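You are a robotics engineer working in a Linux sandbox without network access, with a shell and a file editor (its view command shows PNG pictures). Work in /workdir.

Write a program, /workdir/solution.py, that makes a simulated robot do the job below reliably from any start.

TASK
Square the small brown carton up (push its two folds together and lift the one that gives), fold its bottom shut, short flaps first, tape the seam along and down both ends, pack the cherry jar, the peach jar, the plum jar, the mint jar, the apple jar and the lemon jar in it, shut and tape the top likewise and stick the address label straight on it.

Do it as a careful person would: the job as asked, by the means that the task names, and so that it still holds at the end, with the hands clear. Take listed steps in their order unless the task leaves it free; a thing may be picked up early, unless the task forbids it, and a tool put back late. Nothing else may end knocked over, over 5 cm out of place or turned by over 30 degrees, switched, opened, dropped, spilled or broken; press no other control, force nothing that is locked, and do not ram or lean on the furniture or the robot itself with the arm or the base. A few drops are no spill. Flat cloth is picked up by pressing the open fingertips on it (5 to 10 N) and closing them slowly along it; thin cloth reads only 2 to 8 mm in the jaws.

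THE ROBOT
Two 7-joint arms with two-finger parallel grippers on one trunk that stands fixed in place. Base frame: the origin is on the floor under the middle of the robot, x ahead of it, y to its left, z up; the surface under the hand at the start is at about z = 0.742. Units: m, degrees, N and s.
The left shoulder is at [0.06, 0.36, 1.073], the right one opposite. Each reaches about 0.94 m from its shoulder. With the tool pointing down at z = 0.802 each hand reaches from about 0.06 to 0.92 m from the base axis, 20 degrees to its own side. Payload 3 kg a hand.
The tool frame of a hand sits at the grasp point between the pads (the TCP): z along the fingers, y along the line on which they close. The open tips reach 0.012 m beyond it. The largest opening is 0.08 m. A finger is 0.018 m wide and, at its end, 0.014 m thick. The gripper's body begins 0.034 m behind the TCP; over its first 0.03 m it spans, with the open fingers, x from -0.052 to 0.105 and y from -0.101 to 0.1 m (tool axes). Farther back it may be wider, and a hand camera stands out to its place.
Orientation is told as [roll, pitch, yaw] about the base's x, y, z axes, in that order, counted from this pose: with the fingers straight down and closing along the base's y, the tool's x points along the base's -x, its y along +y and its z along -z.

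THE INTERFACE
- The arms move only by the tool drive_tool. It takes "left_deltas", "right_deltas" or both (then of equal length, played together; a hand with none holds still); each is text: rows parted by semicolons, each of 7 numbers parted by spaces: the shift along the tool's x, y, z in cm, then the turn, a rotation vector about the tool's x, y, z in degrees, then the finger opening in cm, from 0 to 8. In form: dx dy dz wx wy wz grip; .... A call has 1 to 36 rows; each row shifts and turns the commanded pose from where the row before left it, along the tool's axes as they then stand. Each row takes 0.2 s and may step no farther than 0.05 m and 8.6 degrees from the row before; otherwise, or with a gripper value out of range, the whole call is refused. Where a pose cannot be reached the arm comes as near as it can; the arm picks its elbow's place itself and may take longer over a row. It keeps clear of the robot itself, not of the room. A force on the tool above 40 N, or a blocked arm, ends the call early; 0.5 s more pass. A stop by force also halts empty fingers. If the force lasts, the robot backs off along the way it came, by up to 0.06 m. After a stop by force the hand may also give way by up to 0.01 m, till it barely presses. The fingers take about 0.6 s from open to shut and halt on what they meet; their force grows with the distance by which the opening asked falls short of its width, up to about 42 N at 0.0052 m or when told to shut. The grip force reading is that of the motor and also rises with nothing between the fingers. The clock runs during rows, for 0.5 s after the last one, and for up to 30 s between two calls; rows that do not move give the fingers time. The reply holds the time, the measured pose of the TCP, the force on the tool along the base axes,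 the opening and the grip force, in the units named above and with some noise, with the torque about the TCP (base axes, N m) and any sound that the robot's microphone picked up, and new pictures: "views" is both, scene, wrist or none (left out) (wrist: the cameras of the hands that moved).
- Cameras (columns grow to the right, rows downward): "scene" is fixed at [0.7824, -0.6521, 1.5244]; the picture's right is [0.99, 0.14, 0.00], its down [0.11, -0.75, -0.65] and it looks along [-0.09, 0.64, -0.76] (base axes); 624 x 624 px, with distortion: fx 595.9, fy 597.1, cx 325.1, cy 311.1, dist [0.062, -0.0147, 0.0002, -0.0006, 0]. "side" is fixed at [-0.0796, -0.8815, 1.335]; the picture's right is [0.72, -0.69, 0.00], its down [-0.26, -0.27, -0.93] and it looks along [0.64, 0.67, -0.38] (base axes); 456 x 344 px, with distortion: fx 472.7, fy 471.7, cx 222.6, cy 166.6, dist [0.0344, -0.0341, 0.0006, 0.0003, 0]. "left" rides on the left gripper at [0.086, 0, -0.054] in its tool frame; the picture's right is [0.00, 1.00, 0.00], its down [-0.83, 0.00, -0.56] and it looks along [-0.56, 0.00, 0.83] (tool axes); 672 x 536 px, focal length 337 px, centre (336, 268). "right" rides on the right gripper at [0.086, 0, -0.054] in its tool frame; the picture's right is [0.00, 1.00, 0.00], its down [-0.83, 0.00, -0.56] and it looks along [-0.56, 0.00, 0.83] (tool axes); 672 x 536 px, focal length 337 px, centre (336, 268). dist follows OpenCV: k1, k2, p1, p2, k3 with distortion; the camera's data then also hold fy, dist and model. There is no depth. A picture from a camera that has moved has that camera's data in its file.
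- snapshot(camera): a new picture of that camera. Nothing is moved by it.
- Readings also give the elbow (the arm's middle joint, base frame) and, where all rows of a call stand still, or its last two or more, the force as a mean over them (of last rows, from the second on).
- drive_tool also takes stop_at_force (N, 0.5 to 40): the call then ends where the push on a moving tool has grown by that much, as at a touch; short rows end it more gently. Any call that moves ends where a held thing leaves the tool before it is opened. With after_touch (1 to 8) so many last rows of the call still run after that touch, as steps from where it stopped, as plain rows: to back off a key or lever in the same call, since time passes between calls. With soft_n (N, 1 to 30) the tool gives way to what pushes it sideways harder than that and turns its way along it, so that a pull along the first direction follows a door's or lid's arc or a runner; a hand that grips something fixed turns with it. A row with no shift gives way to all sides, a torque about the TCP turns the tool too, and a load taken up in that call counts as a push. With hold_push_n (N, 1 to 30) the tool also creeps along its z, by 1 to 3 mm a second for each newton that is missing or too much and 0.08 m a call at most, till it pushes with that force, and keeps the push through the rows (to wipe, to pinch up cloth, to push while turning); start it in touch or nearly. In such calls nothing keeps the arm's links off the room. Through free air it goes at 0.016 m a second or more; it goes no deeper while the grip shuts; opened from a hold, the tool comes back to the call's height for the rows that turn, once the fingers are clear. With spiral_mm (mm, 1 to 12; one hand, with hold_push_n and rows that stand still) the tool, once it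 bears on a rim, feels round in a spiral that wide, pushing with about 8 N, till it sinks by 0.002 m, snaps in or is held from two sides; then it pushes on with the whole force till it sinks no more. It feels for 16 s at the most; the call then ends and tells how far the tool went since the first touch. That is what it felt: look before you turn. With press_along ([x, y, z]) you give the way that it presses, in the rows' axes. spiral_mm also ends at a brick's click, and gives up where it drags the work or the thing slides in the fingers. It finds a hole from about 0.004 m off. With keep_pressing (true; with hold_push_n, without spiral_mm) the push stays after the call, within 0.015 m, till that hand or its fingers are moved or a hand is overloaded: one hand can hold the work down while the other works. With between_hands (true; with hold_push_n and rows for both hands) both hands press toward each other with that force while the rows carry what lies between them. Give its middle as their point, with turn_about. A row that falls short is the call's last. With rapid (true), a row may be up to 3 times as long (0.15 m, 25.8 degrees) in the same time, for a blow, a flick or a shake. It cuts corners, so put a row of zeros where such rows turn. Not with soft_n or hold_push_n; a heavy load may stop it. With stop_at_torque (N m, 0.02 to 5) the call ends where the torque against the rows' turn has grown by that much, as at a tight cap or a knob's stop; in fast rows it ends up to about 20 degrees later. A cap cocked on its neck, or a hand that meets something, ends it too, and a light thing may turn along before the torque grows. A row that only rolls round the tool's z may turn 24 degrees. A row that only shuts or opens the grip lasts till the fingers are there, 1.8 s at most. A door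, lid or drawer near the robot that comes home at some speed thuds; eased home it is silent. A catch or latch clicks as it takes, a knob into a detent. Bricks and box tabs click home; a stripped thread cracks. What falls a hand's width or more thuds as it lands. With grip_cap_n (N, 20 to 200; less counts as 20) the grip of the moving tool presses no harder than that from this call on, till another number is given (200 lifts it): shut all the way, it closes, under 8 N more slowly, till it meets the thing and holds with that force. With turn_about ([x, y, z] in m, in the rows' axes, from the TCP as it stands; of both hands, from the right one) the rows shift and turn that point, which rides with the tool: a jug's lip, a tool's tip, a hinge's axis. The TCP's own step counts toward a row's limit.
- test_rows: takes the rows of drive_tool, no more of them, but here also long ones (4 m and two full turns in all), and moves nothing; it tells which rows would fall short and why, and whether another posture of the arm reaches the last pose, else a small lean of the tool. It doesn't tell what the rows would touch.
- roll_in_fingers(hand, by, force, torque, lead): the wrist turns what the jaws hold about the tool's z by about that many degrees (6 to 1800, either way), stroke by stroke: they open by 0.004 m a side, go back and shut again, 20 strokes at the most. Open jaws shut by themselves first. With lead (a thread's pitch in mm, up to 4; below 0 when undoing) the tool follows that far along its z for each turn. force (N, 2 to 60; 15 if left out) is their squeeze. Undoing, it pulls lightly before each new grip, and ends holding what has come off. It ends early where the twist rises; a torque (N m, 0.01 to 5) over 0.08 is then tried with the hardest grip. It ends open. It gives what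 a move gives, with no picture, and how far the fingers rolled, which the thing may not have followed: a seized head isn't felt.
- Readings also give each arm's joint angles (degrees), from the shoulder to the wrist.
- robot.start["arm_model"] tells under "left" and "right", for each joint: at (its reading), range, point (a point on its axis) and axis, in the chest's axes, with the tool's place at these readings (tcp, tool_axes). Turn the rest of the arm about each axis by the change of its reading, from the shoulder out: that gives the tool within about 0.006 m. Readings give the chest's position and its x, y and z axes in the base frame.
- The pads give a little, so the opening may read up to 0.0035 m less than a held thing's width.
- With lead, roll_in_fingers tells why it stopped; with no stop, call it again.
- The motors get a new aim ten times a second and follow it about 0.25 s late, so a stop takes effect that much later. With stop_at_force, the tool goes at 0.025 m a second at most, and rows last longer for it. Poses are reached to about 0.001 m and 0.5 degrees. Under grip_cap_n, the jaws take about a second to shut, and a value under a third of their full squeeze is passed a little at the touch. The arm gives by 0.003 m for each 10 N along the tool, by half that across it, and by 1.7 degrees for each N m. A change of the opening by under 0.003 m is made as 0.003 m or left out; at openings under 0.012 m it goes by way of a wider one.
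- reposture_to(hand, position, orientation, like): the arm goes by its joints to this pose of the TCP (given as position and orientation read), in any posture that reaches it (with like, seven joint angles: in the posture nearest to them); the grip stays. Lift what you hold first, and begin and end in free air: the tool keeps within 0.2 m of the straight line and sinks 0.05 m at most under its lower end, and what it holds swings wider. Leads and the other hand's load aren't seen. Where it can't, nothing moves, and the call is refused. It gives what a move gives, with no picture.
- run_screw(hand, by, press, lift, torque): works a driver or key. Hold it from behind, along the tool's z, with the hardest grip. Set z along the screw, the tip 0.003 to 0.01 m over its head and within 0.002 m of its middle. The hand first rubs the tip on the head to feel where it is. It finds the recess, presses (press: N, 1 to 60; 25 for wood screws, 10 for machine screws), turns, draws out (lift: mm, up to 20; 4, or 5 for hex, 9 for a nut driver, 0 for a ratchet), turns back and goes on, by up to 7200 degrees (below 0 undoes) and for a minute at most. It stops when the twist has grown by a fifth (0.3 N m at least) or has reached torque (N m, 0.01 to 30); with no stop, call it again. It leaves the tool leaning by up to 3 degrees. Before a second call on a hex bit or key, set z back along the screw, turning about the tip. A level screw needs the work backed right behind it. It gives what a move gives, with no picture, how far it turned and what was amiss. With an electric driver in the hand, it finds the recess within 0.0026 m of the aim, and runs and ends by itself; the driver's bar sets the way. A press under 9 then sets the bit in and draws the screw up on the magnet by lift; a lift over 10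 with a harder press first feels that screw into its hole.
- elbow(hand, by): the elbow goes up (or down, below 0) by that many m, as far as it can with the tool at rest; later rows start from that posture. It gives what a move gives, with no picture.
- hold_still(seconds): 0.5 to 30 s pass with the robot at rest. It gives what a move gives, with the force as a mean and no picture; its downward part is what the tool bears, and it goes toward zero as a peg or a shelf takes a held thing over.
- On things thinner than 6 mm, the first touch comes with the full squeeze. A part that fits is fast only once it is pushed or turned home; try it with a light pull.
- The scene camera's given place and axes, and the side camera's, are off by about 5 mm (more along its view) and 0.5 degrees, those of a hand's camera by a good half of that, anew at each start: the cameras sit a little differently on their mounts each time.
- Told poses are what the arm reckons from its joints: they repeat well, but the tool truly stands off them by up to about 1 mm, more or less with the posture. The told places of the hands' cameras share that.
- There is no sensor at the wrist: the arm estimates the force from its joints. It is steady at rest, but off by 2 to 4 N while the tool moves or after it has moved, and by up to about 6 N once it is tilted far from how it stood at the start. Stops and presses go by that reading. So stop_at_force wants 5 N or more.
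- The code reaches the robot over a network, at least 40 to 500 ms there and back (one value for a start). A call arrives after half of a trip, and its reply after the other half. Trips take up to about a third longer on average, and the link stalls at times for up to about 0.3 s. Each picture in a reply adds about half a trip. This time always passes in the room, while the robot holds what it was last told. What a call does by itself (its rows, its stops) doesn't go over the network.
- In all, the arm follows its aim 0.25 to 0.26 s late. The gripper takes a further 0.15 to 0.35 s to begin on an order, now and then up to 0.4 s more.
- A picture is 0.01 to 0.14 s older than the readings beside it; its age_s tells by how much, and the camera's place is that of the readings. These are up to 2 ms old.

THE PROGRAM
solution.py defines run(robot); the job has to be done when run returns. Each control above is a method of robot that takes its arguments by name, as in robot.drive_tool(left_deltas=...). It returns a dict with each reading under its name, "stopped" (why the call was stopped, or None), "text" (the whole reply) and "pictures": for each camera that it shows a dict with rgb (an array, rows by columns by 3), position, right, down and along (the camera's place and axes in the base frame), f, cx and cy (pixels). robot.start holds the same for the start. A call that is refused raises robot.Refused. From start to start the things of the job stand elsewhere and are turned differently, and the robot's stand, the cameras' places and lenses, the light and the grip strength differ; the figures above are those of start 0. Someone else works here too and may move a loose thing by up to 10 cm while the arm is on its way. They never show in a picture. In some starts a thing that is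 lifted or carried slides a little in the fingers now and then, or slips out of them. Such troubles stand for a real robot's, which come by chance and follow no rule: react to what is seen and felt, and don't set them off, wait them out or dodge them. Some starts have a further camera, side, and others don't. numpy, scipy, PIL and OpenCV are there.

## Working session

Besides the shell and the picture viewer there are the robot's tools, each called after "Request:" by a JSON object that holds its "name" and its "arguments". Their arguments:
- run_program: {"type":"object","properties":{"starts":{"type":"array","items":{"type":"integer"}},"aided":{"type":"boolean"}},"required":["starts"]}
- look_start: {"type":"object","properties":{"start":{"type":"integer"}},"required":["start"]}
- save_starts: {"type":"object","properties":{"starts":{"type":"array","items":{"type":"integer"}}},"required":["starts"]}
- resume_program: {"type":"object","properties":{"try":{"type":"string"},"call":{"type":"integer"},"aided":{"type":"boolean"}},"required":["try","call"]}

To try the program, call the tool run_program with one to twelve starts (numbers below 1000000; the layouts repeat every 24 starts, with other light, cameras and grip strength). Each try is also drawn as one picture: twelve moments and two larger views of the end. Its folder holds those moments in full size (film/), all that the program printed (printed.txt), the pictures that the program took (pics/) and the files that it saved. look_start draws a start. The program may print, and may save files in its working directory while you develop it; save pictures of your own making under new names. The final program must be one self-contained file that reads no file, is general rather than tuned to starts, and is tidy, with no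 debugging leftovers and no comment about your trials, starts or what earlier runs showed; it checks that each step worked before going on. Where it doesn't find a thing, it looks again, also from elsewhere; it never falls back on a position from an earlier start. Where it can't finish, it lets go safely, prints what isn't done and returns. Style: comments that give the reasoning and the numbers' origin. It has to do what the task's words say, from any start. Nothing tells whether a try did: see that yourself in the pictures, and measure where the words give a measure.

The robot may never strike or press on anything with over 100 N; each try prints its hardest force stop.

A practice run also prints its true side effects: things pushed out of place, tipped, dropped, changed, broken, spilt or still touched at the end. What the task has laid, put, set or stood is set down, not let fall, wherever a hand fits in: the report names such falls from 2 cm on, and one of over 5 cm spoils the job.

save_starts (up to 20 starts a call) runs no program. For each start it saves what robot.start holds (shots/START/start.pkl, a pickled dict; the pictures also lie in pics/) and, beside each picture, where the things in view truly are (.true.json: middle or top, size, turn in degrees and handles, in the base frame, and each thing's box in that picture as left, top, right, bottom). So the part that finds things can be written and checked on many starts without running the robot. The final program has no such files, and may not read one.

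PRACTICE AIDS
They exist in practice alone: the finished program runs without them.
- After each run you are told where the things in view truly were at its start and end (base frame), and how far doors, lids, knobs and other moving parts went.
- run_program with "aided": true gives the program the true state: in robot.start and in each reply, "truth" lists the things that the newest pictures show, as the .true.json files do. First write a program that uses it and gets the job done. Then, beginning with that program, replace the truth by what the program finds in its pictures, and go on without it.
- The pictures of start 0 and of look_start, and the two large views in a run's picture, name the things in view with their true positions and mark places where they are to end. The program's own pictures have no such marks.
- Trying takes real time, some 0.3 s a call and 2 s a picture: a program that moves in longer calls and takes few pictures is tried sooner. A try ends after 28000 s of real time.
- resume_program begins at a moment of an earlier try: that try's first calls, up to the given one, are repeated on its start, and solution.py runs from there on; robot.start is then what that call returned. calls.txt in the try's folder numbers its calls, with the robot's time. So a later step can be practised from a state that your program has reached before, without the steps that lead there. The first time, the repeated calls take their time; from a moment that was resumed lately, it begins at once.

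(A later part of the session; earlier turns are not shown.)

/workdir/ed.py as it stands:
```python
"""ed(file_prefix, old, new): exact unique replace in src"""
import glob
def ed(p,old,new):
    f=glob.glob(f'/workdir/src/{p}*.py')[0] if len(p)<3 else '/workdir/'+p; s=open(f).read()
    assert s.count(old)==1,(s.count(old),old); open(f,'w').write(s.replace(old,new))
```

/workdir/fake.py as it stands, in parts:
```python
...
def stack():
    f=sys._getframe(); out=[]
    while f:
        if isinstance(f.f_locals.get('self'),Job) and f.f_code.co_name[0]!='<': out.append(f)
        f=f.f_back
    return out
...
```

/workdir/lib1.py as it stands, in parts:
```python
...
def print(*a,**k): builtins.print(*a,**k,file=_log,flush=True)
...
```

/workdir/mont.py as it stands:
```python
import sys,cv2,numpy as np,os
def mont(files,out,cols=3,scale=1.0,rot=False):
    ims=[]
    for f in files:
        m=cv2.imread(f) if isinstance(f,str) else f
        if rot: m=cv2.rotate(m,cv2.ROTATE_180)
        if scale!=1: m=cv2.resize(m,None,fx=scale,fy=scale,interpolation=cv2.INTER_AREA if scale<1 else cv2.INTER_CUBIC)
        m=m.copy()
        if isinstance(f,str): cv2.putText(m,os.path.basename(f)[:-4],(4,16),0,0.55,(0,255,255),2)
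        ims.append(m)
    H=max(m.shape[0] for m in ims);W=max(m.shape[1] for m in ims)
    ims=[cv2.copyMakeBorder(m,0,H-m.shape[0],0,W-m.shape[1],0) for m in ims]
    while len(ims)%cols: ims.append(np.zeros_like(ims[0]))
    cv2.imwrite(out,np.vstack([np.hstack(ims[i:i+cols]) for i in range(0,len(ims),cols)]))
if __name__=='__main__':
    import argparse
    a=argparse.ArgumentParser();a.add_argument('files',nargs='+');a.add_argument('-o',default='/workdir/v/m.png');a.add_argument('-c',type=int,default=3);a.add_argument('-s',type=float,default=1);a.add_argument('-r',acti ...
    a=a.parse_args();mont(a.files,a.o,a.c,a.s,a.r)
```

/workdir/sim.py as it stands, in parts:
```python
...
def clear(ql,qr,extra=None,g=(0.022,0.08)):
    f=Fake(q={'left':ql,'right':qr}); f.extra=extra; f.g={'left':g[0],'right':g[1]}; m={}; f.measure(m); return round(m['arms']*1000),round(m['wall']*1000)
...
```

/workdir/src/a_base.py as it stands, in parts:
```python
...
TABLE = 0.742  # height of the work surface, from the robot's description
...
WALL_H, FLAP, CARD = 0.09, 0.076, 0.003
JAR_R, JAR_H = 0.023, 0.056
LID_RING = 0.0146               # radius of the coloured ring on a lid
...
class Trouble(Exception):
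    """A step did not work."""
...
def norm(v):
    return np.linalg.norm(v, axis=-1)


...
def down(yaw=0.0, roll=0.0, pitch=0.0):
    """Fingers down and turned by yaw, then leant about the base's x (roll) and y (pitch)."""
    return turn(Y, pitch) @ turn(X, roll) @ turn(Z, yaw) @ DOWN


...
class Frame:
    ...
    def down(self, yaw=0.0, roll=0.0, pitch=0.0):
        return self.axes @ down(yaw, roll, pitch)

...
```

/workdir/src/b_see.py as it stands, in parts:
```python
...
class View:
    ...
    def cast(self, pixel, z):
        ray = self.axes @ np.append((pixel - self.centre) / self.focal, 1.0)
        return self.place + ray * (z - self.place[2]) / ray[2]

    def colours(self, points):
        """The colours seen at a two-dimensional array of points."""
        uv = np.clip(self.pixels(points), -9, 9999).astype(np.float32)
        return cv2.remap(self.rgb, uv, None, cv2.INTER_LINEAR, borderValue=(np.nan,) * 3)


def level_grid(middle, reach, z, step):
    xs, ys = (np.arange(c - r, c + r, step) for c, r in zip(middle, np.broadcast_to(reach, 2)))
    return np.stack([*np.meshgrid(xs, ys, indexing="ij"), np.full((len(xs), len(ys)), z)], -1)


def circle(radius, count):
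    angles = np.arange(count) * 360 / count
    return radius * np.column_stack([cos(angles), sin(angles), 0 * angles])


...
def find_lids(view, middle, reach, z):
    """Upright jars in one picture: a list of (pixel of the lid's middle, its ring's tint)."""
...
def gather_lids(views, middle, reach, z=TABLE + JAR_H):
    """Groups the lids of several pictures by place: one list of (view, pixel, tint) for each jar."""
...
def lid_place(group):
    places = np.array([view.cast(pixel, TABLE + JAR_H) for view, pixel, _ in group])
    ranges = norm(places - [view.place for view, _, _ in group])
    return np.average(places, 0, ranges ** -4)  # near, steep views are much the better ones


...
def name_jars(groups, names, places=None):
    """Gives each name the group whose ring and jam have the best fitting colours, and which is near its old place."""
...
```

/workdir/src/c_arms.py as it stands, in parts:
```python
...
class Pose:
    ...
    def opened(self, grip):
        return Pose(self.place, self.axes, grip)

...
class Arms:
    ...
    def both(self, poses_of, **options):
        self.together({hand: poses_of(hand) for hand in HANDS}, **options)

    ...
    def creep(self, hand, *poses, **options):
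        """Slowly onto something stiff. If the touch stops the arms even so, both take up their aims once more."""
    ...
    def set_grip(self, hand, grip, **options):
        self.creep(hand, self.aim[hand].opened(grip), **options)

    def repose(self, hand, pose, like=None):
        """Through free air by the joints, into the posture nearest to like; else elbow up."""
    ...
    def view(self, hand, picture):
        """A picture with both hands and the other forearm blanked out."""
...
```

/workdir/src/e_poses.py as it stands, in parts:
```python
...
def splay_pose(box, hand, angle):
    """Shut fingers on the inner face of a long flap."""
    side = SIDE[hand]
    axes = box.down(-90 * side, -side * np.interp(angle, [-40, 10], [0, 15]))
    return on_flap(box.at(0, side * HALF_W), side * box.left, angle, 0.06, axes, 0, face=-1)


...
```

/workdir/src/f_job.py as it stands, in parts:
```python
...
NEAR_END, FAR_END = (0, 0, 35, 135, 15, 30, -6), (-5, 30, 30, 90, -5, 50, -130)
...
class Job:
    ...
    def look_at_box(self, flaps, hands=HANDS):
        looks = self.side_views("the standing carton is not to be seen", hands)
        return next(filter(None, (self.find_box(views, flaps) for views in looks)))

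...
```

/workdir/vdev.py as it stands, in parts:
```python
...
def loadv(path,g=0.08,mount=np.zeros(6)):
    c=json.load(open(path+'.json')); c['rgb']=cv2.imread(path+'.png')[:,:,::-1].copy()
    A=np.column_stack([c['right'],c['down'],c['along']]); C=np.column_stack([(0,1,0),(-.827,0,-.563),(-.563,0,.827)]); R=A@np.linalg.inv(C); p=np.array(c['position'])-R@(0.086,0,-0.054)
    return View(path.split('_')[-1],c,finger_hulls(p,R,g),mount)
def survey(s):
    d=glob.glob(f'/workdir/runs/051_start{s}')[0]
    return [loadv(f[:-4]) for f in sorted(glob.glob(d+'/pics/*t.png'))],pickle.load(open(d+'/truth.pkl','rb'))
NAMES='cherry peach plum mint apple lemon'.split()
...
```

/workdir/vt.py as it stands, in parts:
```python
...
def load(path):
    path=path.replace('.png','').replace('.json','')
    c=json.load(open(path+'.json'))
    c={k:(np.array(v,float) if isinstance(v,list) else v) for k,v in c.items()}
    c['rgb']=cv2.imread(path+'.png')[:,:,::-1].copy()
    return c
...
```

```bash
cd /workdir; cat > /tmp/e1.py <<'EOF'
from ed import ed
ed('c','''    def set_grip(self, hand, grip, **options):
        self.creep(hand, self.aim[hand].opened(grip), **options)
''','''    def set_grip(self, hand, grip, **options):
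        self.creep(hand, self.aim[hand].opened(grip), **options)

    def make_fists(self):
        """A row that only shuts the fingers lasts till they are there. Under a cap they would be slow."""
        self.both(lambda hand: [self.aim[hand].opened(0)], wait=1, grip_cap_n=200)
''')
ed('f','''        arms, box = self.arms, self.box
        arms.both(lambda hand: [splay_pose(box, hand, 12) + 0.06 * Z''','''        arms, box = self.arms, self.box
        arms.make_fists()
        arms.both(lambda hand: [splay_pose(box, hand, 12) + 0.06 * Z''')
ed('f','''    def fold_shut(self, deepest):
        """Short flaps first, then the long ones. The right hand is left holding both of these down."""
        arms, box = self.arms, self.box
        # The short flaps are overbent, both at once so that the carton stays put; they then rest at about 60 degrees.
        creasing = partial(crease_pose, box, self.skew)
        arms.repose("right", creasing("right", -24) + 0.1 * Z, NEAR_END)
        arms.repose("left", creasing("left", -24) + 0.1 * Z, FAR_END)
        arms.both(lambda hand: [creasing(hand, -24) + 0.05 * Z, creasing(hand, -24)], step=0.025)
        arms.both(lambda hand: [creasing(hand, angle) for angle in np.linspace(0, deepest, 12)], wait=12)
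        arms.both(lambda hand: [*(creasing(hand, angle) for angle in range(deepest, 29, -15)),
                                creasing(hand, 30) + 0.1 * Z])
        self.spread = self.look_at_box(self.spread)

        # The right fingers hold both short flaps down on the wall's edge, which also anchors the carton.
        box = self.box
''','''    def crease_short_flaps(self, deepest):
        """Overbends both at once, so that the carton stays put, and tells whether they gave. They spring back to 60."""
        arms, creasing, gave = self.arms, partial(crease_pose, self.box, self.skew), False
        arms.repose("right", creasing("right", -24) + 0.1 * Z, NEAR_END)
        arms.repose("left", creasing("left", -24) + 0.1 * Z, FAR_END)
        arms.make_fists()
        with suppress(Jolted):  # in a carton that is pushed askew they jam on the walls; let go, it springs back
            arms.both(lambda hand: [creasing(hand, -24) + 0.05 * Z, creasing(hand, -24)], step=0.025)
            arms.both(lambda hand: [creasing(hand, angle) for angle in np.linspace(0, deepest, 12)], wait=12)
            arms.both(lambda hand: [creasing(hand, angle) for angle in range(deepest, 44, -15)])
            gave = True
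        arms.both(lambda hand: [creasing(hand, 30), creasing(hand, 30) + 0.1 * Z])
        self.spread = self.look_at_box(self.spread)
        return gave

    def fold_shut(self, deepest):
        """Short flaps first, then the long ones. The right hand is left holding both of these down."""
        if not any(self.crease_short_flaps(deepest) for _ in range(3)):
            raise Trouble("the short flaps do not fold")

        # The right fingers hold both short flaps down on the wall's edge, which also anchors the carton.
        arms, box = self.arms, self.box
''')
ed('f','''if min(flaps) > 60 else (self.skew, 3)  # shut flaps hold it square''','''if max(flaps) > 60 else (self.skew, 3)  # shut flaps hold it square''')
EOF
python3 /tmp/e1.py; cat v/pk.py; cat vdev.py | head -80; cat mk; cat fk
```

```text
from vdev import *
import sys
def last_pack_views(run):
    fs=sorted(glob.glob(f'/workdir/runs/{run}/pics/*t.png'))
    return fs
fs=last_pack_views('098_start155')[-6:]
true={'ch':(0.625,0.007),'pe':(0.606,0.057),'pl':(0.645,0.097),'mi':(0.667,0.036),'ap':(0.585,-0.03),'le':(0.562,0.03)}
z=TABLE+1.5*CARD+JAR_H
for f in fs:
    v=loadv(f[:-4]); L=find_lids(v,(0.614,0.031),0.13,z)
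    print(f[-13:],[min(true,key=lambda k:norm(v.cast(p,z)[:2]-true[k])) for p,t in L])
    for k,p in true.items():
        near=level_grid(p,0.005,z,0.0004).reshape(-1,3); depth,clear=ring_depth(v,near); i=np.nan_to_num(np.sqrt(np.maximum(depth,0)).mean(1)).argmax()
        white=np.percentile(v.colours(near[i]+circle(0.0105,24)[None])[0],70,0)
        print('    ',k,white.round(),'clear %.2f depth %.2f mean %.1f'%((clear[i]>-2).mean(),(depth[i]>2).mean(),depth[i].mean()))
"""offline access to saved pictures as View objects"""
import sys,glob,json,pickle,cv2,numpy as np
def build(parts=None):
    return ''.join(open(f).read() for f in sorted(glob.glob('/workdir/src/*.py')))
exec(build())
np.set_printoptions(precision=4,suppress=True,linewidth=200)
def finger_hulls(p,R,g):
    F=np.array([(x,y,z) for x in(-.013,.013) for y,z in((-.004,.016),(.018,.016),(.03,-.02),(.03,-.05),(-.004,-.05))])
    return [p+((F+[0,g/2,0])*[1,s,1])@R.T for s in(1,-1)]
def loadv(path,g=0.08,mount=np.zeros(6)):
    c=json.load(open(path+'.json')); c['rgb']=cv2.imread(path+'.png')[:,:,::-1].copy()
    A=np.column_stack([c['right'],c['down'],c['along']]); C=np.column_stack([(0,1,0),(-.827,0,-.563),(-.563,0,.827)]); R=A@np.linalg.inv(C); p=np.array(c['position'])-R@(0.086,0,-0.054)
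    return View(path.split('_')[-1],c,finger_hulls(p,R,g),mount)
def survey(s):
    d=glob.glob(f'/workdir/runs/051_start{s}')[0]
    return [loadv(f[:-4]) for f in sorted(glob.glob(d+'/pics/*t.png'))],pickle.load(open(d+'/truth.pkl','rb'))
NAMES='cherry peach plum mint apple lemon'.split()
from mont import mont
def show(views,outlines=(),out='/workdir/v/m.png',cols=3,scale=0.7,rot=True):
    ims=[]
    for v in views:
        m=np.ascontiguousarray(np.nan_to_num(v.rgb,nan=60).astype(np.uint8)[...,::-1])
        for P in outlines:
            for u in v.pixels(P): cv2.circle(m,(int(np.clip(u[0],-99,999)),int(np.clip(u[1],-99,999))),1,(255,255,0),-1)
        ims.append(m)
    mont(ims,out,cols=cols,scale=scale,rot=rot)
def unpack(o):
    if isinstance(o,tuple) and o and isinstance(o[0],str): return {"F":Frame,"P":Pose}[o[0]](*o[1:])
    if isinstance(o,dict): return {k:unpack(v) for k,v in o.items()}
    return o
def ckpt(run,i=None):
    f=sorted(glob.glob(f'/workdir/runs/{run}/ck*.pkl'),key=lambda f:int(f.split('ck')[-1][:-4]))[-1] if i is None else f'/workdir/runs/{run}/ck{i}.pkl'
    return unpack(pickle.load(open(f,'rb')))
def hist(run,mounts=None):
    """{call: View} with .T truth"""
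    H=pickle.load(open(f'/workdir/runs/{run}/hist.pkl','rb')); files=[f for f in sorted(glob.glob(f'/workdir/runs/{run}/pics/*t.png')) if not f.split('/')[-1].startswith('000')][-len(H):]
    mounts=mounts or ckpt(run)['arms']['mounts']; out={}
    for (n,cam,rep,T),f in zip(H,files):
        assert f.endswith(cam+'.png')
        c=json.load(open(f[:-4]+'.json')); c['rgb']=cv2.imread(f)[:,:,::-1].copy()
        class R: start=rep
        A=Arms(R); A.mounts=mounts; v=out[n]=A.view(cam,c); v.T=T; v.file=f; v.arms=A
    return out
#!/usr/bin/env python3
"""mk final | mk LAST [folder:step ...]   env: TRACE, LETGO, EXP=file"""
import sys,glob,pickle,os
src=''.join(open(f).read() for f in sorted(glob.glob('/workdir/src/*.py')))
if sys.argv[1]!='final':
    res=[(a.split(':')[0],int(a.split(':')[1])) for a in sys.argv[2:]]; E=os.environ
    src+=open('/workdir/devtail.py').read()+f'\nLAST={int(sys.argv[1])}\nRESUME={res}\nLET_GO={bool(E.get("LETGO"))}\nTRACE={E.get("TRACE","")!r}\nEXP={open(E["EXP"]).read() if "EXP" in E else ""!r}\n'
    for r in res: print(r,'resume call',pickle.load(open('/workdir/runs/%s/ck%d.pkl'%r,'rb'))['n'])
compile(src,'solution.py','exec'); open('/workdir/solution.py','w').write(src)
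#!/bin/bash
# fk ARGS: fake.py on all layouts in two processes -> /tmp/f.txt
python3 fake.py "$@" 0 1 2 3 4 5 6 7 8 9 10 11 > /tmp/f1.txt 2>&1 & python3 fake.py "$@" 12 13 14 15 16 17 18 19 20 21 22 23 > /tmp/f2.txt 2>&1; wait; cat /tmp/f1.txt /tmp/f2.txt > /tmp/f.txt
```

```bash
cd /workdir; cat devtail.py; ls; ls runs 2>/dev/null | tail -5
```

```text
# ================================================================ DEV
import sys, pickle, os, traceback, glob
np.set_printoptions(precision=4, suppress=True, linewidth=250)
_log = open("log.txt", "w")
def log(*a): print(*a, file=_log, flush=True)
def _pack(o):
    if isinstance(o, Frame): return ("F", *o.pose, o.origin[2])
    if isinstance(o, Pose): return ("P", o.place, o.axes, o.grip)
    if isinstance(o, dict): return {k: _pack(v) for k, v in o.items() if k not in ("robot", "pictures", "truth", "arms", "room", "hold")}
    return o
def _unpack(o):
    if isinstance(o, tuple) and o and isinstance(o[0], str): return {"F": Frame, "P": Pose}[o[0]](*o[1:])
    if isinstance(o, dict): return {k: _unpack(v) for k, v in o.items()}
    return o
def _where():
    f = sys._getframe(2); out = []
    while f and len(out) < 2:
        if isinstance(f.f_locals.get("self"), Job) and f.f_code.co_name[0] != "<": out.append("%s:%d" % (f.f_code.co_name, f.f_lineno))
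        f = f.f_back
    return " ".join(out[:1])
class Proxy:
    def __init__(s, r): s.r, s.start, s.Refused, s.n, s.T, s.job, s.hist = r, r.start, r.Refused, 0, {}, None, []; s.truth(r.start)
    def truth(s, rep):
        for t in rep.get("truth", []): s.T[t["name"].replace("small brown ", "")] = dict(t, n=s.n)
    def __getattr__(s, name):
        def call(**k):
            s.n += 1; w = _where(); rep = getattr(s.r, name)(**k); s.truth(rep)
            if name == "snapshot":
                if k["camera"] in HANDS: s.hist.append((s.n, k["camera"], {a: b for a, b in s.job.arms.reply.items() if a not in ("pictures", "truth")}, dict(s.T)))
                return rep
            hands = [k["hand"]] if "hand" in k else [h for h in HANDS if h + "_deltas" in k]
            line = "%d %s %s" % (s.n, w, "RP" if name == "reposture_to" else "")
            for h in hands:
                p = np.array(rep[h + "_position"]); lag = (p - (np.array(k["position"]) if "position" in k else s.job.arms.aim[h].place)) * 1000
                line += " |%s %.3f,%.3f,%.3f lag %.1f,%.1f,%.1f F %.0f,%.0f,%.0f g%.1f/%.0f q%s" % (h[0], *p, *lag, *rep[h + "_wrist_force"], rep[h + "_opening"] * 1000, rep[h + "_grip_force"], ",".join("%.0f" % q for q in rep[h + "_joint angles"]))
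            if "left" in hands and s.job.hold is not None and "position" not in k:
                from_ = s.job.arms.reply; s.job.arms.reply = rep; A = s.job.arms; line += " K%.0f ROL %.1f,%.1f,%.1f T%.2f" % (s.job.hold.askew, *(A.lag("left", s.job.hold.roller) @ s.job.box.axes * 1000), np.dot(rep["left_torque"], s.job.box.left)); A.reply = from_
            log(line, *[l for l in rep["text"].split("\n") if "heard" in l or "short by" in l], "STOP " + rep["stopped"] if rep["stopped"] else "")
            if TRACE and TRACE in w: log("       ", s.state())
            return rep
        return call
    def state(s, snap=True):
        if not s.T: return ""
        if snap: s.snapshot(camera="scene")
        T = s.T; out = "TRUTH"
        if "carton left wall" in T and "carton right wall" in T:
            l, r = (np.array(T["carton %s wall" % k]["centre"]) for k in ("left", "right")); c = (l + r) / 2
            out += " box %.4f %.4f %.4f psi %.1f age %d" % (*c, (np.degrees(np.arctan2(*(l - r)[1::-1])) + 90) % 180 - 90, s.n - min(T["carton %s wall" % k]["n"] for k in ("left", "right")))
        if "carton" in T: out += " ctn %s y%s t%s" % (T["carton"]["centre"], T["carton"]["yaw"], T["carton"]["tilt"])
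        if TRACE and "red tape gun" in T: g = T["red tape gun"]; return out.split("age")[0] + "GUN %s %s y%s t%s age %d" % (g["centre"], g["handles"][0], g["yaw"], g["tilt"], s.n - g["n"])
        out += " " + " ".join("".join(w[:2] for w in k.split()[1:3]) + " %.0f" % t["now"] for k, t in T.items() if "now" in t and t["n"] > s.n - 4)
        return out
    def things(s):
        return " ".join("%s %s%s" % (k[:5], ",".join("%.3f" % v for v in t.get("handles", [t["centre"]])[0]), " y%s t%s" % (t["yaw"], t["tilt"]) if "jar" not in k or t["tilt"] > 2 else "") for k, t in s.T.items() if "carton" not in k and "feeder" not in k and "yaw" in t)
_locate = locate
def locate(views, shape, *a, **k):
    F, extra, share = _locate(views, shape, *a, **k)
    log("  LOC %s %s %.4f %.4f %.1f" % (_where(), shape.__name__, *F.pose), np.round(extra, 3 if "gun" in shape.__name__ else 1), "share %.2f" % share)
    if "top" in shape.__name__ or "lying" in shape.__name__: log("     ", PROXY.state(PROXY.n > 8))
    return F, extra, share
_hub, _tc = hub_rim, tape_contrast
def hub_rim(v): r = _hub(v); log("  HUB", r); return r
def tape_contrast(*a): r = _tc(*a); log("  TAPE", np.round(r * 100)); return r
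_notice = Room.notice_jars
def _notice2(self, *a, **k):
    seen = _notice(self, *a, **k)
    log("  JARS", *["%s %s" % (n[:3], ",".join("%.1f" % v for v in (self.jars[n][:2] - PROXY.T[n + " jar"]["centre"][:2]) * 1000) if n + " jar" in PROXY.T else self.jars[n][:2]) for n in seen])
    return seen
Room.notice_jars = _notice2
def run(robot):
    global PROXY
    P = PROXY = Proxy(robot); first = 0
    if RESUME:
        cks = [(pickle.load(open("/workdir/runs/%s/ck%d.pkl" % r, "rb")), r) for r in RESUME]
        ck, (src, first) = min(cks, key=lambda c: sum(norm(np.subtract(c[0]["arms"]["reply"][h + "_position"], robot.start[h + "_position"])) for h in HANDS) + 1e-4 * abs(c[0]["arms"]["reply"]["clock"] - robot.start.get("clock", 0)))
        log("resumed from", src, first); P.n = ck["n"]; P.T = ck["T"]; P.start = ck["arms"]["reply"]
    job = P.job = Job(P)
    if RESUME:
        for o, k in ((job, "job"), (job.arms, "arms"), (job.room, "room")): o.__dict__.update(_unpack(ck[k]))
    try:
        if EXP: exec(EXP, dict(globals(), job=job, arms=job.arms, P=P, src=src if RESUME else None))
        for i, (name, step) in enumerate(job.steps()):
            if i < first: continue
            pickle.dump(dict(job=_pack(job.__dict__), arms=_pack(job.arms.__dict__), room=_pack(job.room.__dict__), n=P.n, T=P.T), open("ck%d.pkl" % i, "wb"))
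            if i > max(LAST, first): break
            log("== STEP %d %s (call %d, t %.0f)" % (i, name, P.n, job.arms.reply["clock"]))
            step()
            log("   ", P.state()); log("   ", P.things())
            if i == 0: log("    room", job.room.front, job.room.right, job.room.wall, "work", job.work.pose, "mounts", *job.arms.mounts.values(), "jars", *["%s %s" % (n[:3], p[:2]) for n, p in job.room.jars.items()])
        log("== END OK t %.0f" % job.arms.reply["clock"])
    except (Trouble, robot.Refused) as e:
        log("== TROUBLE", str(e)[:110], [f.name + ":%d" % f.lineno for f in traceback.extract_tb(e.__traceback__)][1:]); log("   ", P.state()); log("   ", P.things())
        if LET_GO: job.let_go()
    except Exception:
        log("== CRASH", traceback.format_exc())
    pickle.dump(P.hist, open("hist.pkl", "wb"))
C
D
L
__pycache__
crop.py
devtail.py
ed.py
exp.py
exp_fall.py
exp_fall2.py
exp_shove.py
exp_shove2.py
fake.py
final_085.py
final_089.py
final_098.py
fk
kin.py
lg
lib0.py
lib1.py
lib2.py
log.txt
mk
mont.py
mv.py
pics
plan.py
pre.py
rp
runs
shots
sim.py
solution.py
src
src_083
start0
su.py
t1.py
t2.py
tr.py
v
vdev.py
vt.py
098_start154
098_start155
099_start147
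099_start151
099_start153
```

```bash
cd /workdir; cat > /tmp/e1.py <<'EOF'
from ed import ed
ed('f','''            arms.both(lambda hand: [creasing(hand, angle) for angle in range(deepest, 44, -15)])
            gave = True
        arms.both(lambda hand: [creasing(hand, 30), creasing(hand, 30) + 0.1 * Z])
''','''            arms.both(lambda hand: [creasing(hand, angle) for angle in (*range(deepest, 30, -15), 30)])
            gave = True
        arms.both(lambda hand: [arms.aim[hand] + 0.1 * Z])
''')
EOF
python3 /tmp/e1.py; python3 - < v/pk.py; ls runs/098_start155/pics | head -30
```

```text
/437_left.png ['ch', 'ap', 'mi', 'pe']
     ch [255. 255. 255.] clear 1.00 depth 1.00 mean 88.3
     pe [255. 255. 255.] clear 0.58 depth 0.96 mean 18.5
     pl [255. 255. 255.] clear 0.83 depth 0.62 mean 75.8
     mi [255. 255. 254.] clear 1.00 depth 1.00 mean 94.6
     ap [255. 255. 255.] clear 1.00 depth 1.00 mean 86.1
     le [255. 255. 255.] clear 0.54 depth 0.38 mean 14.5
438_right.png ['mi', 'ch', 'pe', 'pl', 'ap']
     ch [215. 216. 215.] clear 0.42 depth 0.58 mean 12.6
     pe [238. 243. 237.] clear 0.29 depth 0.58 mean 10.2
     pl [212. 214. 198.] clear 0.88 depth 1.00 mean 55.1
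     mi [214. 215. 203.] clear 1.00 depth 1.00 mean 59.9
     ap [246. 252. 248.] clear 0.79 depth 0.83 mean 65.6
     le [248. 255. 252.] clear 0.50 depth 1.00 mean 22.0
/440_left.png ['ch', 'mi', 'ap', 'pe']
     ch [255. 255. 255.] clear 1.00 depth 1.00 mean 109.2
     pe [255. 255. 255.] clear 0.88 depth 1.00 mean 27.9
     pl [255. 254. 254.] clear 0.88 depth 0.88 mean 81.2
     mi [255. 255. 253.] clear 1.00 depth 1.00 mean 88.1
     ap [255. 255. 254.] clear 1.00 depth 1.00 mean 90.6
     le [255. 255. 255.] clear 0.62 depth 0.38 mean 11.0
441_right.png ['ch', 'mi', 'pe', 'pl', 'ap']
     ch [214. 214. 214.] clear 0.42 depth 0.67 mean 12.4
     pe [225. 224. 219.] clear 0.29 depth 0.67 mean 7.7
     pl [205. 207. 192.] clear 0.92 depth 1.00 mean 43.7
     mi [205. 206. 193.] clear 1.00 depth 1.00 mean 49.9
     ap [234. 241. 236.] clear 0.96 depth 1.00 mean 61.5
     le [238. 245. 241.] clear 0.08 depth 1.00 mean 13.7
/443_left.png ['ap', 'ch', 'mi', 'pe']
     ch [255. 255. 255.] clear 1.00 depth 1.00 mean 101.2
     pe [255. 255. 255.] clear 0.79 depth 1.00 mean 26.5
     pl [255. 255. 254.] clear 0.67 depth 0.71 mean 91.4
     mi [255. 255. 255.] clear 1.00 depth 1.00 mean 99.2
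     ap [255. 255. 254.] clear 1.00 depth 1.00 mean 85.4
     le [255. 255. 255.] clear 0.58 depth 0.33 mean 16.6
444_right.png ['ch', 'mi', 'pe', 'pl', 'ap']
     ch [242. 247. 244.] clear 0.42 depth 0.54 mean 13.3
     pe [241. 238. 232.] clear 0.29 depth 0.67 mean 9.5
     pl [219. 221. 205.] clear 0.92 depth 1.00 mean 51.5
     mi [219. 221. 207.] clear 1.00 depth 1.00 mean 58.5
     ap [254. 255. 254.] clear 0.92 depth 0.92 mean 66.9
     le [254. 255. 254.] clear 0.38 depth 1.00 mean 20.5
000_left.json
000_left.png
000_right.json
000_right.png
000_scene.json
000_scene.png
000_side.json
000_side.png
004_left.json
004_left.png
005_right.json
005_right.png
008_left.json
008_left.png
009_right.json
009_right.png
011_left.json
011_left.png
012_right.json
012_right.png
020_right.json
020_right.png
037_right.json
037_right.png
057_left.json
057_left.png
075_left.json
075_left.png
095_right.json
095_right.png
```

```bash
cd /workdir; cat > v/expo.py <<'EOF'
import glob,cv2,numpy as np,re
seen={}
for d in sorted(glob.glob('/workdir/runs/*_start*')):
    s=int(d.split('start')[1])
    if s in seen: continue
    try:
        r=[]
        for h in ('left','right'):
            im=cv2.imread(f'{d}/pics/000_{h}.png')[:,:,::-1].astype(float)
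            roi=im[:250].reshape(-1,3)
            lap=cv2.Laplacian(cv2.GaussianBlur(im.mean(2),(0,0),0.7),cv2.CV_64F)
            r+= [np.percentile(roi[:,0],50),np.percentile(roi[:,2],50),np.percentile(abs(lap),99.7)]
        seen[s]=r
    except Exception as e: pass
A=np.array(list(seen.values())); print(len(A))
print(np.percentile(A,[0,5,25,50,75,95,100],0).round(1))
for s in (155,151,147): print(s,np.round(seen[s],1))
o=sorted(seen,key=lambda s:-max(seen[s][1],seen[s][4]))[:12]
for s in o: print(s,np.round(seen[s],1))
EOF
python3 v/expo.py
```

```text
89
[[ 33.    7.   15.9  39.   10.   25.8]
 [ 57.8  15.8  30.3  43.4  12.   28.1]
 [ 70.   26.   42.8  56.   19.   39.8]
 [ 86.   39.   50.7  90.   43.   50.9]
 [104.   51.   58.3 135.   97.   60.3]
 [133.   70.   77.9 163.2 124.2  76.9]
 [151.   77.   87.3 189.  157.   96.1]]
155 [121.   49.   71.2 120.   77.   29.6]
151 [95.  33.  62.4 64.  19.  62.6]
147 [114.   55.   41.9 104.   75.   39.8]
112 [ 70.   35.   55.6 168.  157.   40. ]
96 [106.   55.   44.7 189.  144.   54.2]
99 [151.   66.   46.1 153.  138.   57.6]
115 [104.   52.   55.8 189.  134.   54.6]
35 [ 67.   22.   38.3 137.  125.   26.7]
26 [133.   72.   53.1 144.  123.   76.5]
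106 [ 66.   29.   53.  152.  122.   44.5]
30 [ 61.   20.   47.9 153.  117.   50.3]
103 [ 86.   39.   51.1 147.  115.   46.5]
21 [ 80.   39.   50.3 167.  113.   60.5]
98 [ 71.   20.   87.3 162.  112.   42.6]
150 [113.   59.   53.4 119.  109.   26. ]
```

```bash
cd /workdir; cat > v/x.py <<'EOF'
from vdev import *
fs=sorted(glob.glob('/workdir/runs/098_start155/pics/*t.png'))
ims=[]
z=TABLE+1.5*CARD+JAR_H
for f in fs[-2:]:
    v=loadv(f[:-4]); g=level_grid((0.614,0.031),0.1,z,0.0005); ims.append(np.nan_to_num(v.colours(g)).astype(np.uint8)[::-1,::-1,::-1])
cv2.imwrite('v/m.png',np.hstack(ims))
V=[loadv(f[:-4]) for f in fs[:8]]
for v,f in zip(V,fs):
    print(f[-13:],[(v.cast(p,TABLE+JAR_H)[:2].round(2).tolist(),t.round(2).tolist()) for p,t in find_lids(v,(0.76,0),(0.25,0.55),TABLE+JAR_H)])
EOF
python3 - < v/x.py
```

```text
/000_left.png [([0.82, 0.36], [0.3700000047683716, 0.46000000834465027, 0.4300000071525574]), ([0.62, 0.36], [0.1599999964237213, 0.47999998927116394, 0.47999998927116394]), ([0.7, 0.35], [0.019999999552965164, 0.019999999552965164, 0.23000000417232513])]
000_right.png [([0.79, -0.1], [0.25, 0.3100000023841858, 0.36000001430511475]), ([0.58, -0.13], [0.30000001192092896, 0.14000000059604645, 0.4000000059604645]), ([0.62, -0.2], [0.009999999776482582, 0.029999999329447746, 0.20999999344348907])]
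/004_left.png [([0.7, 0.35], [0.019999999552965164, 0.019999999552965164, 0.38999998569488525]), ([0.62, 0.36], [0.17000000178813934, 0.6800000071525574, 0.6700000166893005]), ([0.82, 0.36], [0.44999998807907104, 0.5799999833106995, 0.5199999809265137])]
005_right.png [([0.79, -0.1], [0.25999999046325684, 0.3499999940395355, 0.4099999964237213]), ([0.62, -0.2], [0.019999999552965164, 0.029999999329447746, 0.25999999046325684])]
/008_left.png [([0.62, 0.36], [0.23000000417232513, 0.6399999856948853, 0.6399999856948853]), ([0.7, 0.35], [0.029999999329447746, 0.05000000074505806, 0.3700000047683716]), ([0.82, 0.36], [0.46000000834465027, 0.6100000143051147, 0.5299999713897705])]
009_right.png [([0.79, -0.1], [0.25, 0.3499999940395355, 0.4000000059604645]), ([0.58, -0.13], [0.2800000011920929, 0.12999999523162842, 0.36000001430511475]), ([0.62, -0.2], [0.019999999552965164, 0.029999999329447746, 0.20000000298023224])]
/011_left.png [([0.63, 0.36], [0.25999999046325684, 0.6800000071525574, 0.6700000166893005]), ([0.7, 0.35], [0.03999999910593033, 0.07000000029802322, 0.44999998807907104]), ([0.83, 0.36], [0.4699999988079071, 0.6499999761581421, 0.5600000023841858])]
012_right.png [([0.79, -0.1], [0.2800000011920929, 0.3700000047683716, 0.4300000071525574]), ([0.59, -0.13], [0.3100000023841858, 0.1599999964237213, 0.38999998569488525]), ([0.63, -0.2], [0.019999999552965164, 0.03999999910593033, 0.25999999046325684])]
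```

View /workdir/v/m.png

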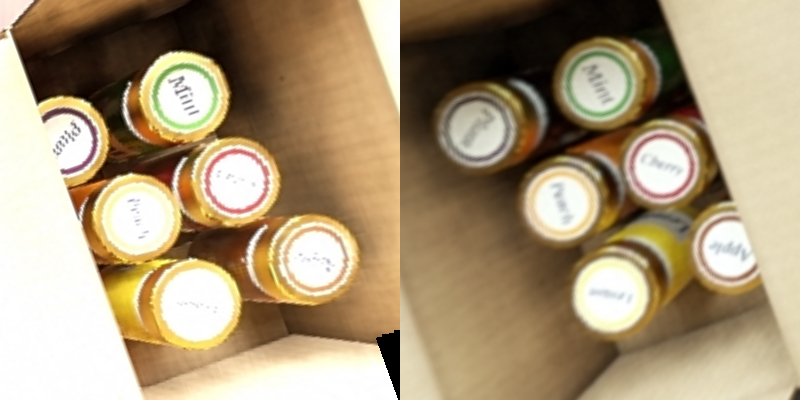

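```bash
cd /workdir; cat > v/lid2.py <<'EOF'
from vdev import *
V,T=survey(0)
print(type(T), list(T)[:3] if isinstance(T,dict) else T[:2])
# radial profile
fs=sorted(glob.glob('/workdir/runs/098_start155/pics/*t.png'))
z=TABLE+1.5*CARD+JAR_H
rs=np.arange(0.010,0.027,0.001)
print(rs*1000)
for f in fs[-2:]:
    v=loadv(f[:-4])
    for p,t in find_lids(v,(0.614,0.031),0.13,z)[:3]:
        c=v.cast(p,z); P=np.array([v.colours(c+circle(r,24)[None])[0] for r in rs])
        print(f[-9:],'B',np.median(P[...,2],1).round()); print('          R',np.median(P[...,0],1).round())
for v in V[2:4]:
    z=TABLE+JAR_H
    for p,t in find_lids(v,(0.76,0),(0.25,0.55),z)[:2]:
        c=v.cast(p,z); P=np.array([v.colours(c+circle(r,24)[None])[0] for r in rs])
        print('sv B',np.median(P[...,2],1).round()); print('   R',np.median(P[...,0],1).round())
EOF
python3 - < v/lid2.py | cut -c1-200
```

```text
Traceback (most recent call last):
  File "<stdin>", line 2, in <module>
  File "/workdir/vdev.py", line 15, in survey
    d=glob.glob(f'/workdir/runs/051_start{s}')[0]
      ~~~~~~~~~~~~~~~~~~~~~~~~~~~~~~~~~~~~~~~~^^^
IndexError: list index out of range
```

```bash
cd /workdir; ls runs | awk -F_ '{print $1}' | sort | uniq -c | awk '{printf "%s:%s ",$2,$1}'; echo; ls runs | grep 051; ls runs/098_start150; cat runs/098_start150/printed.txt | head; du -sh runs
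```

```text
003:1 004:1 005:1 006:1 007:1 008:1 009:1 010:1 011:1 012:1 013:1 014:1 015:1 016:1 017:1 018:1 019:1 020:1 021:1 022:1 023:1 024:1 025:1 026:1 027:1 028:1 029:1 030:1 031:1 032:1 033:1 034:1 035:1 036:1 037:1 038:1 039:1 040:1 041:1 042:1 043:1 044:1 045:1 046:1 047:1 048:1 049:1 051:12 052:3 053:3 054:3 055:1 056:1 057:1 058:12 059:1 060:1 061:12 062:1 063:1 064:1 065:1 066:1 067:1 068:1 069:1 070:1 071:1 072:1 073:1 074:3 075:1 076:1 077:1 078:12 079:1 080:1 081:1 082:1 083:12 084:1 085:12 086:3 087:3 088:3 089:12 090:1 091:1 092:1 093:1 094:1 095:1 096:1 097:1 098:12 099:3 
051_start24
051_start25
051_start26
051_start27
051_start28
051_start29
051_start30
051_start31
051_start32
051_start33
051_start34
051_start35
calls.txt
film
film.png
pics
printed.txt
solution.py
The carton is packed, taped and labelled.
4.3G	runs
```

```bash
cd /workdir; sed -i 's/survey(0)/survey(24)/' v/lid2.py; python3 - < v/lid2.py | cut -c1-200
```

```text
<class 'dict'> ['carton', 'cherry jar', 'carton inside']
[10. 11. 12. 13. 14. 15. 16. 17. 18. 19. 20. 21. 22. 23. 24. 25. 26.]
_left.png B [254. 253. 248. 238. 188. 134. 152. 211. 192. 119.  91.  85.  84.  78.  71.  61.  60.]
          R [255. 255. 255. 255. 241. 221. 232. 252. 248. 218. 217. 215. 209. 176. 167. 156. 155.]
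_left.png B [255. 254. 252. 246. 166. 119. 156. 225. 190. 122. 108.  95.  52.  43.  43.  45.  43.]
          R [255. 255. 255. 255. 227. 204. 228. 253. 244. 225. 227. 227. 170. 135. 122. 124. 125.]
_left.png B [254. 252. 245. 230. 163. 124. 140. 195. 180. 135. 127. 128.  84.  32.  10.  12.  16.]
          R [255. 254. 253. 246. 187. 155. 179. 242. 248. 237. 247. 243. 194. 125.  71.  68.  66.]
right.png B [247. 248. 247. 226. 163. 113. 143. 183. 164. 104.  63.  51.  42.  27.  20.  24.  21.]
          R [248. 251. 254. 248. 206. 170. 192. 222. 203. 156. 137. 132. 127. 115.  95.  86.  81.]
right.png B [194. 201. 196. 179. 144. 109. 115. 138. 138. 105.  71.  54.  40.  19.   7.   1.   3.]
          R [209. 216. 212. 195. 161. 128. 136. 170. 181. 157. 134. 137. 121.  82.  43.  28.  26.]
right.png B [246. 243. 234. 210. 175. 158. 166. 181. 157. 110.  67.  51.  39.  37.  30.  25.  23.]
          R [249. 251. 253. 251. 239. 234. 239. 236. 204. 159. 131. 124. 112. 103.  90.  78.  78.]
sv B [226. 226. 228. 222. 137.  72. 100. 188. 159.  95.  85.  84.  61.  33.  32.  34.  38.]
   R [248. 249. 253. 255. 203. 158. 177. 243. 225. 185. 188. 187. 162. 117. 109. 112. 114.]
sv B [212. 213. 221. 215. 139.  91. 116. 193. 189. 161. 149. 127.  88.  59.  49.  55.  51.]
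   R [235. 237. 243. 235. 160. 109. 138. 225. 249. 239. 238. 218. 171. 120. 106. 108.  97.]
sv B [255. 254. 251. 235. 198. 166. 170. 192. 182. 138. 103.  90.  84.  68.  61.  56.  55.]
   R [254. 254. 253. 241. 210. 183. 190. 218. 221. 200. 191. 193. 183. 152. 134. 118. 121.]
sv B [255. 254. 252. 232. 184. 139. 148. 187. 190. 151. 117. 107. 101.  82.  62.  49.  47.]
   R [255. 255. 255. 251. 223. 190. 201. 233. 237. 215. 203. 202. 196. 165. 120. 106. 105.]
```

```bash
cd /workdir; cat > v/lid3.py <<'EOF'
from vdev import *
import os
from multiprocessing import Pool
def cands(view, middle, reach, z):
    step = 0.0015
    grid = level_grid(middle, reach, z, step)
    blue = view.colours(grid)[..., 2]
    def shifted(offset):
        shift = np.float32([[1, 0, -offset[1] / step], [0, 1, -offset[0] / step]])
        return cv2.warpAffine(blue, shift, blue.shape[::-1], borderValue=np.nan)
    score = 0
    for way in circle(1.0, 16):
        inner, ring, outer, rim, beyond = (shifted(way * r) for r in (0.011, LID_RING, 0.0172, 0.0203, 0.025))
        score = score + np.stack([np.tanh(((inner + outer) / 2 - ring) / 8), np.tanh((inner - beyond) / 25), np.tanh((outer-rim)/25)])
    S=np.nan_to_num(score/16); score=S[0]+0.6*S[1]+0.6*S[2]
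    out=[]
    while score.max()>0.8 and len(out)<20:
        i, j = np.unravel_index(score.argmax(), score.shape); s=S[:,i,j].copy()
        score[max(i - 20, 0):i + 21, max(j - 20, 0):j + 21] = 0
        near = level_grid(grid[i, j, :2], 0.0024, z, 0.0002).reshape(-1, 3)
        C=[view.colours(near[:,None]+circle(r,24)) for r in (0.0116,LID_RING,0.0172,0.0203)]
        inner,ring,outer,rim=[c[...,2] for c in C]
        depth=(inner+outer)/2-ring; clear=np.minimum(inner,outer)-ring; edge=outer-rim
        k0=np.nan_to_num(np.sqrt(np.maximum(depth,0)).mean(1)).argmax()
        k=np.nan_to_num((np.sqrt(np.maximum(depth,0))+0.5*np.sqrt(np.maximum(edge,0))).mean(1)).argmax()
        white=np.percentile(view.colours(near[k]+circle(0.0105,24)[None])[0],70,0)
        w0=np.percentile(view.colours(near[k0]+circle(0.0105,24)[None])[0],70,0)
        old=s[0]+0.6*s[1]>0.8 and (clear[k0]>-2).mean()>0.55 and (depth[k0]>2).mean()>0.8 and w0.min()>max(70,0.68*w0.max()) and depth[k0].mean()>5
        out.append(dict(p=near[k],p0=near[k0],s=s,old=old,white=white,prof=np.array([c[k] for c in C])))
    return out
def one(d):
    fs=sorted(glob.glob(d+'/pics/*t.png'))[:8]; z=TABLE+JAR_H
    V=[loadv(f[:-4]) for f in fs]
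    G=[g for g in gather_lids(V,(0.76,0.03),(0.25,0.6)) if len(g)>1]; N=name_jars(G,NAMES); places={n:lid_place(g) for n,g in N.items()}
    res=[]
    for vi,v in enumerate(V):
        base=v.rgb.copy()
        for var,(gain,blur) in enumerate(((1,0),(1.35,0),(1,1.0),(1.7,0))):
            im=base*gain
            if blur: im=cv2.GaussianBlur(im,(0,0),blur)
            v.rgb=np.minimum(im,255)
            for c in cands(v,(0.76,0.03),(0.25,0.6),z):
                n=min(places,key=lambda n:norm(places[n]-c['p'])); c['name']=n if norm(places[n]-c['p'])<0.012 else None
                c.update(run=d.split('/')[-1],vi=vi,var=var,file=fs[vi]); res.append(c)
    return res
if __name__=='__main__':
    ds=sorted(glob.glob('/workdir/runs/098_*')+glob.glob('/workdir/runs/089_*')+glob.glob('/workdir/runs/085_*'))
    R=sum(Pool(2).map(one,ds),[]); pickle.dump(R,open('/tmp/lids.pkl','wb')); print(len(R))
EOF
nproc; cp v/lid3.py /workdir/_l3.py; time python3 _l3.py; rm _l3.py
```

```text
2
15699
real	1m25.769s
user	2m39.422s
sys	0m3.768s
```

```bash
cd /workdir; cat > v/x.py <<'EOF'
import pickle,numpy as np,collections
np.set_printoptions(precision=2,suppress=True,linewidth=200)
R=pickle.load(open('/tmp/lids.pkl','rb'))
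def feats(c):
    P=c['prof']; inner,ring,outer,rim=P[...,2]; depth=(inner+outer)/2-ring; clear=np.minimum(inner,outer)-ring; w=c['white']
    return dict(wh=w.min()>max(70,0.68*w.max()),ringed=(clear>-2).mean()>0.55 and (depth>2).mean()>0.8 and depth.mean()>5,
      disc=(outer-rim>10).mean(), disc2=(inner-rim>0.15*w[2]).mean(), gold=((P[3,:,0]-P[3,:,2])>0.15*P[3,:,0]).mean(), dsh=(depth>2).mean(), dm=depth.mean(), wmin=w.min(),sc=c['s']@(1,.6,.6), wo=(outer>0.5*w[2]).mean())
for c in R: c['f']=feats(c)
def table(name,test):
    out=[]
    for var in range(4):
        A=[c for c in R if c['var']==var and test(c)]
        out.append('var%d lemon %d peach %d other %d FALSE %d'%(var,sum(c['name']=='lemon' for c in A),sum(c['name']=='peach' for c in A),sum(c['name'] not in('lemon','peach',None) for c in A),sum(c['name'] is None for c in A)))
    print(name,*out,sep='\n   ')
table('old',lambda c:c['old'])
table('all white',lambda c:c['f']['wh'])
table('ringed',lambda c:c['f']['wh'] and c['f']['ringed'])
for d,g,wo in ((0.85,0.8,0.8),(0.9,0.85,0.9),(0.95,0.9,0.9)):
    table('ringed or disc %s'%((d,g,wo),),lambda c:c['f']['wh'] and (c['f']['ringed'] or c['f']['disc']>d and c['f']['gold']>g and c['f']['wo']>wo))
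    table('only disc %s'%((d,g,wo),),lambda c:c['f']['wh'] and (c['f']['disc']>d and c['f']['gold']>g and c['f']['wo']>wo))
d=np.array([np.linalg.norm(c['p']-c['p0']) for c in R if c['var']==0 and c['old'] and c['name']]); print(np.percentile(d*1000,[50,90,99,100]))
EOF
python3 - < v/x.py
```

```text
old
   var0 lemon 133 peach 141 other 549 FALSE 5
   var1 lemon 74 peach 126 other 509 FALSE 11
   var2 lemon 103 peach 122 other 518 FALSE 2
   var3 lemon 32 peach 72 other 397 FALSE 14
all white
   var0 lemon 139 peach 144 other 564 FALSE 1717
   var1 lemon 124 peach 137 other 550 FALSE 2311
   var2 lemon 145 peach 144 other 564 FALSE 1558
   var3 lemon 93 peach 122 other 502 FALSE 2504
ringed
   var0 lemon 131 peach 141 other 549 FALSE 2
   var1 lemon 68 peach 124 other 504 FALSE 6
   var2 lemon 100 peach 123 other 518 FALSE 3
   var3 lemon 27 peach 74 other 384 FALSE 14
ringed or disc (0.85, 0.8, 0.8)
   var0 lemon 131 peach 141 other 553 FALSE 2
   var1 lemon 70 peach 124 other 506 FALSE 6
   var2 lemon 114 peach 125 other 531 FALSE 3
   var3 lemon 31 peach 74 other 391 FALSE 14
only disc (0.85, 0.8, 0.8)
   var0 lemon 34 peach 41 other 241 FALSE 0
   var1 lemon 28 peach 36 other 205 FALSE 0
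   var2 lemon 27 peach 27 other 196 FALSE 0
   var3 lemon 13 peach 21 other 157 FALSE 0
ringed or disc (0.9, 0.85, 0.9)
   var0 lemon 131 peach 141 other 553 FALSE 2
   var1 lemon 70 peach 124 other 506 FALSE 6
   var2 lemon 114 peach 124 other 529 FALSE 3
   var3 lemon 31 peach 74 other 391 FALSE 14
only disc (0.9, 0.85, 0.9)
   var0 lemon 30 peach 36 other 230 FALSE 0
   var1 lemon 27 peach 29 other 199 FALSE 0
   var2 lemon 26 peach 22 other 187 FALSE 0
   var3 lemon 13 peach 16 other 146 FALSE 0
ringed or disc (0.95, 0.9, 0.9)
   var0 lemon 131 peach 141 other 551 FALSE 2
   var1 lemon 70 peach 124 other 504 FALSE 6
   var2 lemon 114 peach 124 other 527 FALSE 3
   var3 lemon 30 peach 74 other 391 FALSE 14
only disc (0.95, 0.9, 0.9)
   var0 lemon 28 peach 34 other 220 FALSE 0
   var1 lemon 26 peach 26 other 182 FALSE 0
   var2 lemon 26 peach 20 other 178 FALSE 0
   var3 lemon 12 peach 14 other 134 FALSE 0
[0.   0.4  0.89 4.33]
```

```bash
cd /workdir; cat >> v/x.py <<'EOF'
print('-----')
Tr=[c for c in R if c['name'] in('lemon','peach') and c['f']['wh'] and not c['f']['ringed']]; Fa=[c for c in R if c['name'] is None and c['f']['wh']]
print(len(Tr),len(Fa))
for c in R:
    P=c['prof']; f=c['f']; w=c['white']
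    f['s0'],f['s1'],f['s2']=c['s']
    am=(P[...,0]-P[...,2])/(P[...,0]+P[...,2]+20)
    f['rim_amber']=np.median(am[3]); f['rim_amber_sh']=(am[3]-am[0]>0.04).mean(); f['in_amber']=np.median(am[0]); f['out_amber']=np.median(am[2]);f['rimR']=np.median(P[3,:,0])/w[0]
    f['outer']=np.percentile(P[2,:,2],15)/w[2]; f['inner']=np.percentile(P[0,:,2],15)/w[2]
for k in Tr[0]['f']:
    if k in('wh','ringed'): continue
    print('%14s'%k,np.nanpercentile([c['f'][k] for c in Tr],[2,10,25,50,75,90,98]),np.nanpercentile([c['f'][k] for c in Fa],[0.5,2,10,50,90,98,99.5]))
EOF
python3 - < v/x.py | sed -n '/-----/,$p'
```

```text
-----
260 8090
          disc [0.25 0.37 0.46 0.54 0.71 1.   1.  ] [0.06 0.08 0.12 0.29 0.54 0.71 0.79]
         disc2 [0.21 0.33 0.42 0.5  0.67 0.96 1.  ] [0.12 0.21 0.33 0.54 0.71 0.83 0.92]
          gold [0.21 0.29 0.42 0.5  0.67 1.   1.  ] [0.   0.   0.21 0.58 1.   1.   1.  ]
           dsh [0.   0.   0.12 0.42 0.71 1.   1.  ] [0.21 0.29 0.38 0.54 0.67 0.79 0.88]
            dm [-5.5  -3.34 -0.52  6.91 13.71 22.47 32.25] [-0.13  0.9   2.11  8.59 19.68 27.1  33.13]
          wmin [194.13 230.31 253.24 255.   255.   255.   255.  ] [ 77.34  91.06 125.52 202.5  255.   255.   255.  ]
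            sc [0.82 0.86 0.97 1.14 1.46 1.86 2.1 ] [0.8  0.8  0.82 0.91 1.13 1.29 1.41]
            wo [0.54 0.7  1.   1.   1.   1.   1.  ] [0.17 0.21 0.46 0.71 1.   1.   1.  ]
            s0 [-0.03 -0.01  0.09  0.33  0.62  0.89  0.97] [0.14 0.2  0.28 0.43 0.57 0.67 0.76]
            s1 [0.63 0.8  0.98 1.   1.   1.   1.  ] [0.32 0.41 0.5  0.64 0.81 0.96 0.99]
            s2 [-0.12  0.15  0.35  0.51  0.74  0.85  0.98] [-0.13 -0.06  0.04  0.2   0.39  0.51  0.59]
     rim_amber [0.   0.   0.02 0.09 0.22 0.31 0.37] [-0.12 -0.06  0.    0.12  0.35  0.43  0.49]
  rim_amber_sh [0.22 0.38 0.46 0.54 0.71 1.   1.  ] [0.   0.   0.21 0.5  0.75 0.92 1.  ]
      in_amber [0.   0.   0.   0.   0.01 0.03 0.07] [-0.17 -0.07 -0.    0.05  0.15  0.2   0.3 ]
     out_amber [0.   0.   0.   0.   0.08 0.14 0.21] [-0.14 -0.05  0.    0.1   0.28  0.38  0.47]
          rimR [0.63 0.79 0.92 1.   1.   1.   1.  ] [0.24 0.32 0.51 0.8  1.   1.   1.04]
         outer [0.16 0.43 0.7  0.89 0.98 1.   1.  ] [0.03 0.05 0.12 0.31 0.64 0.79 0.85]
         inner [0.44 0.84 0.95 0.99 1.   1.   1.  ] [0.15 0.24 0.44 0.74 0.91 0.97 0.99]
```

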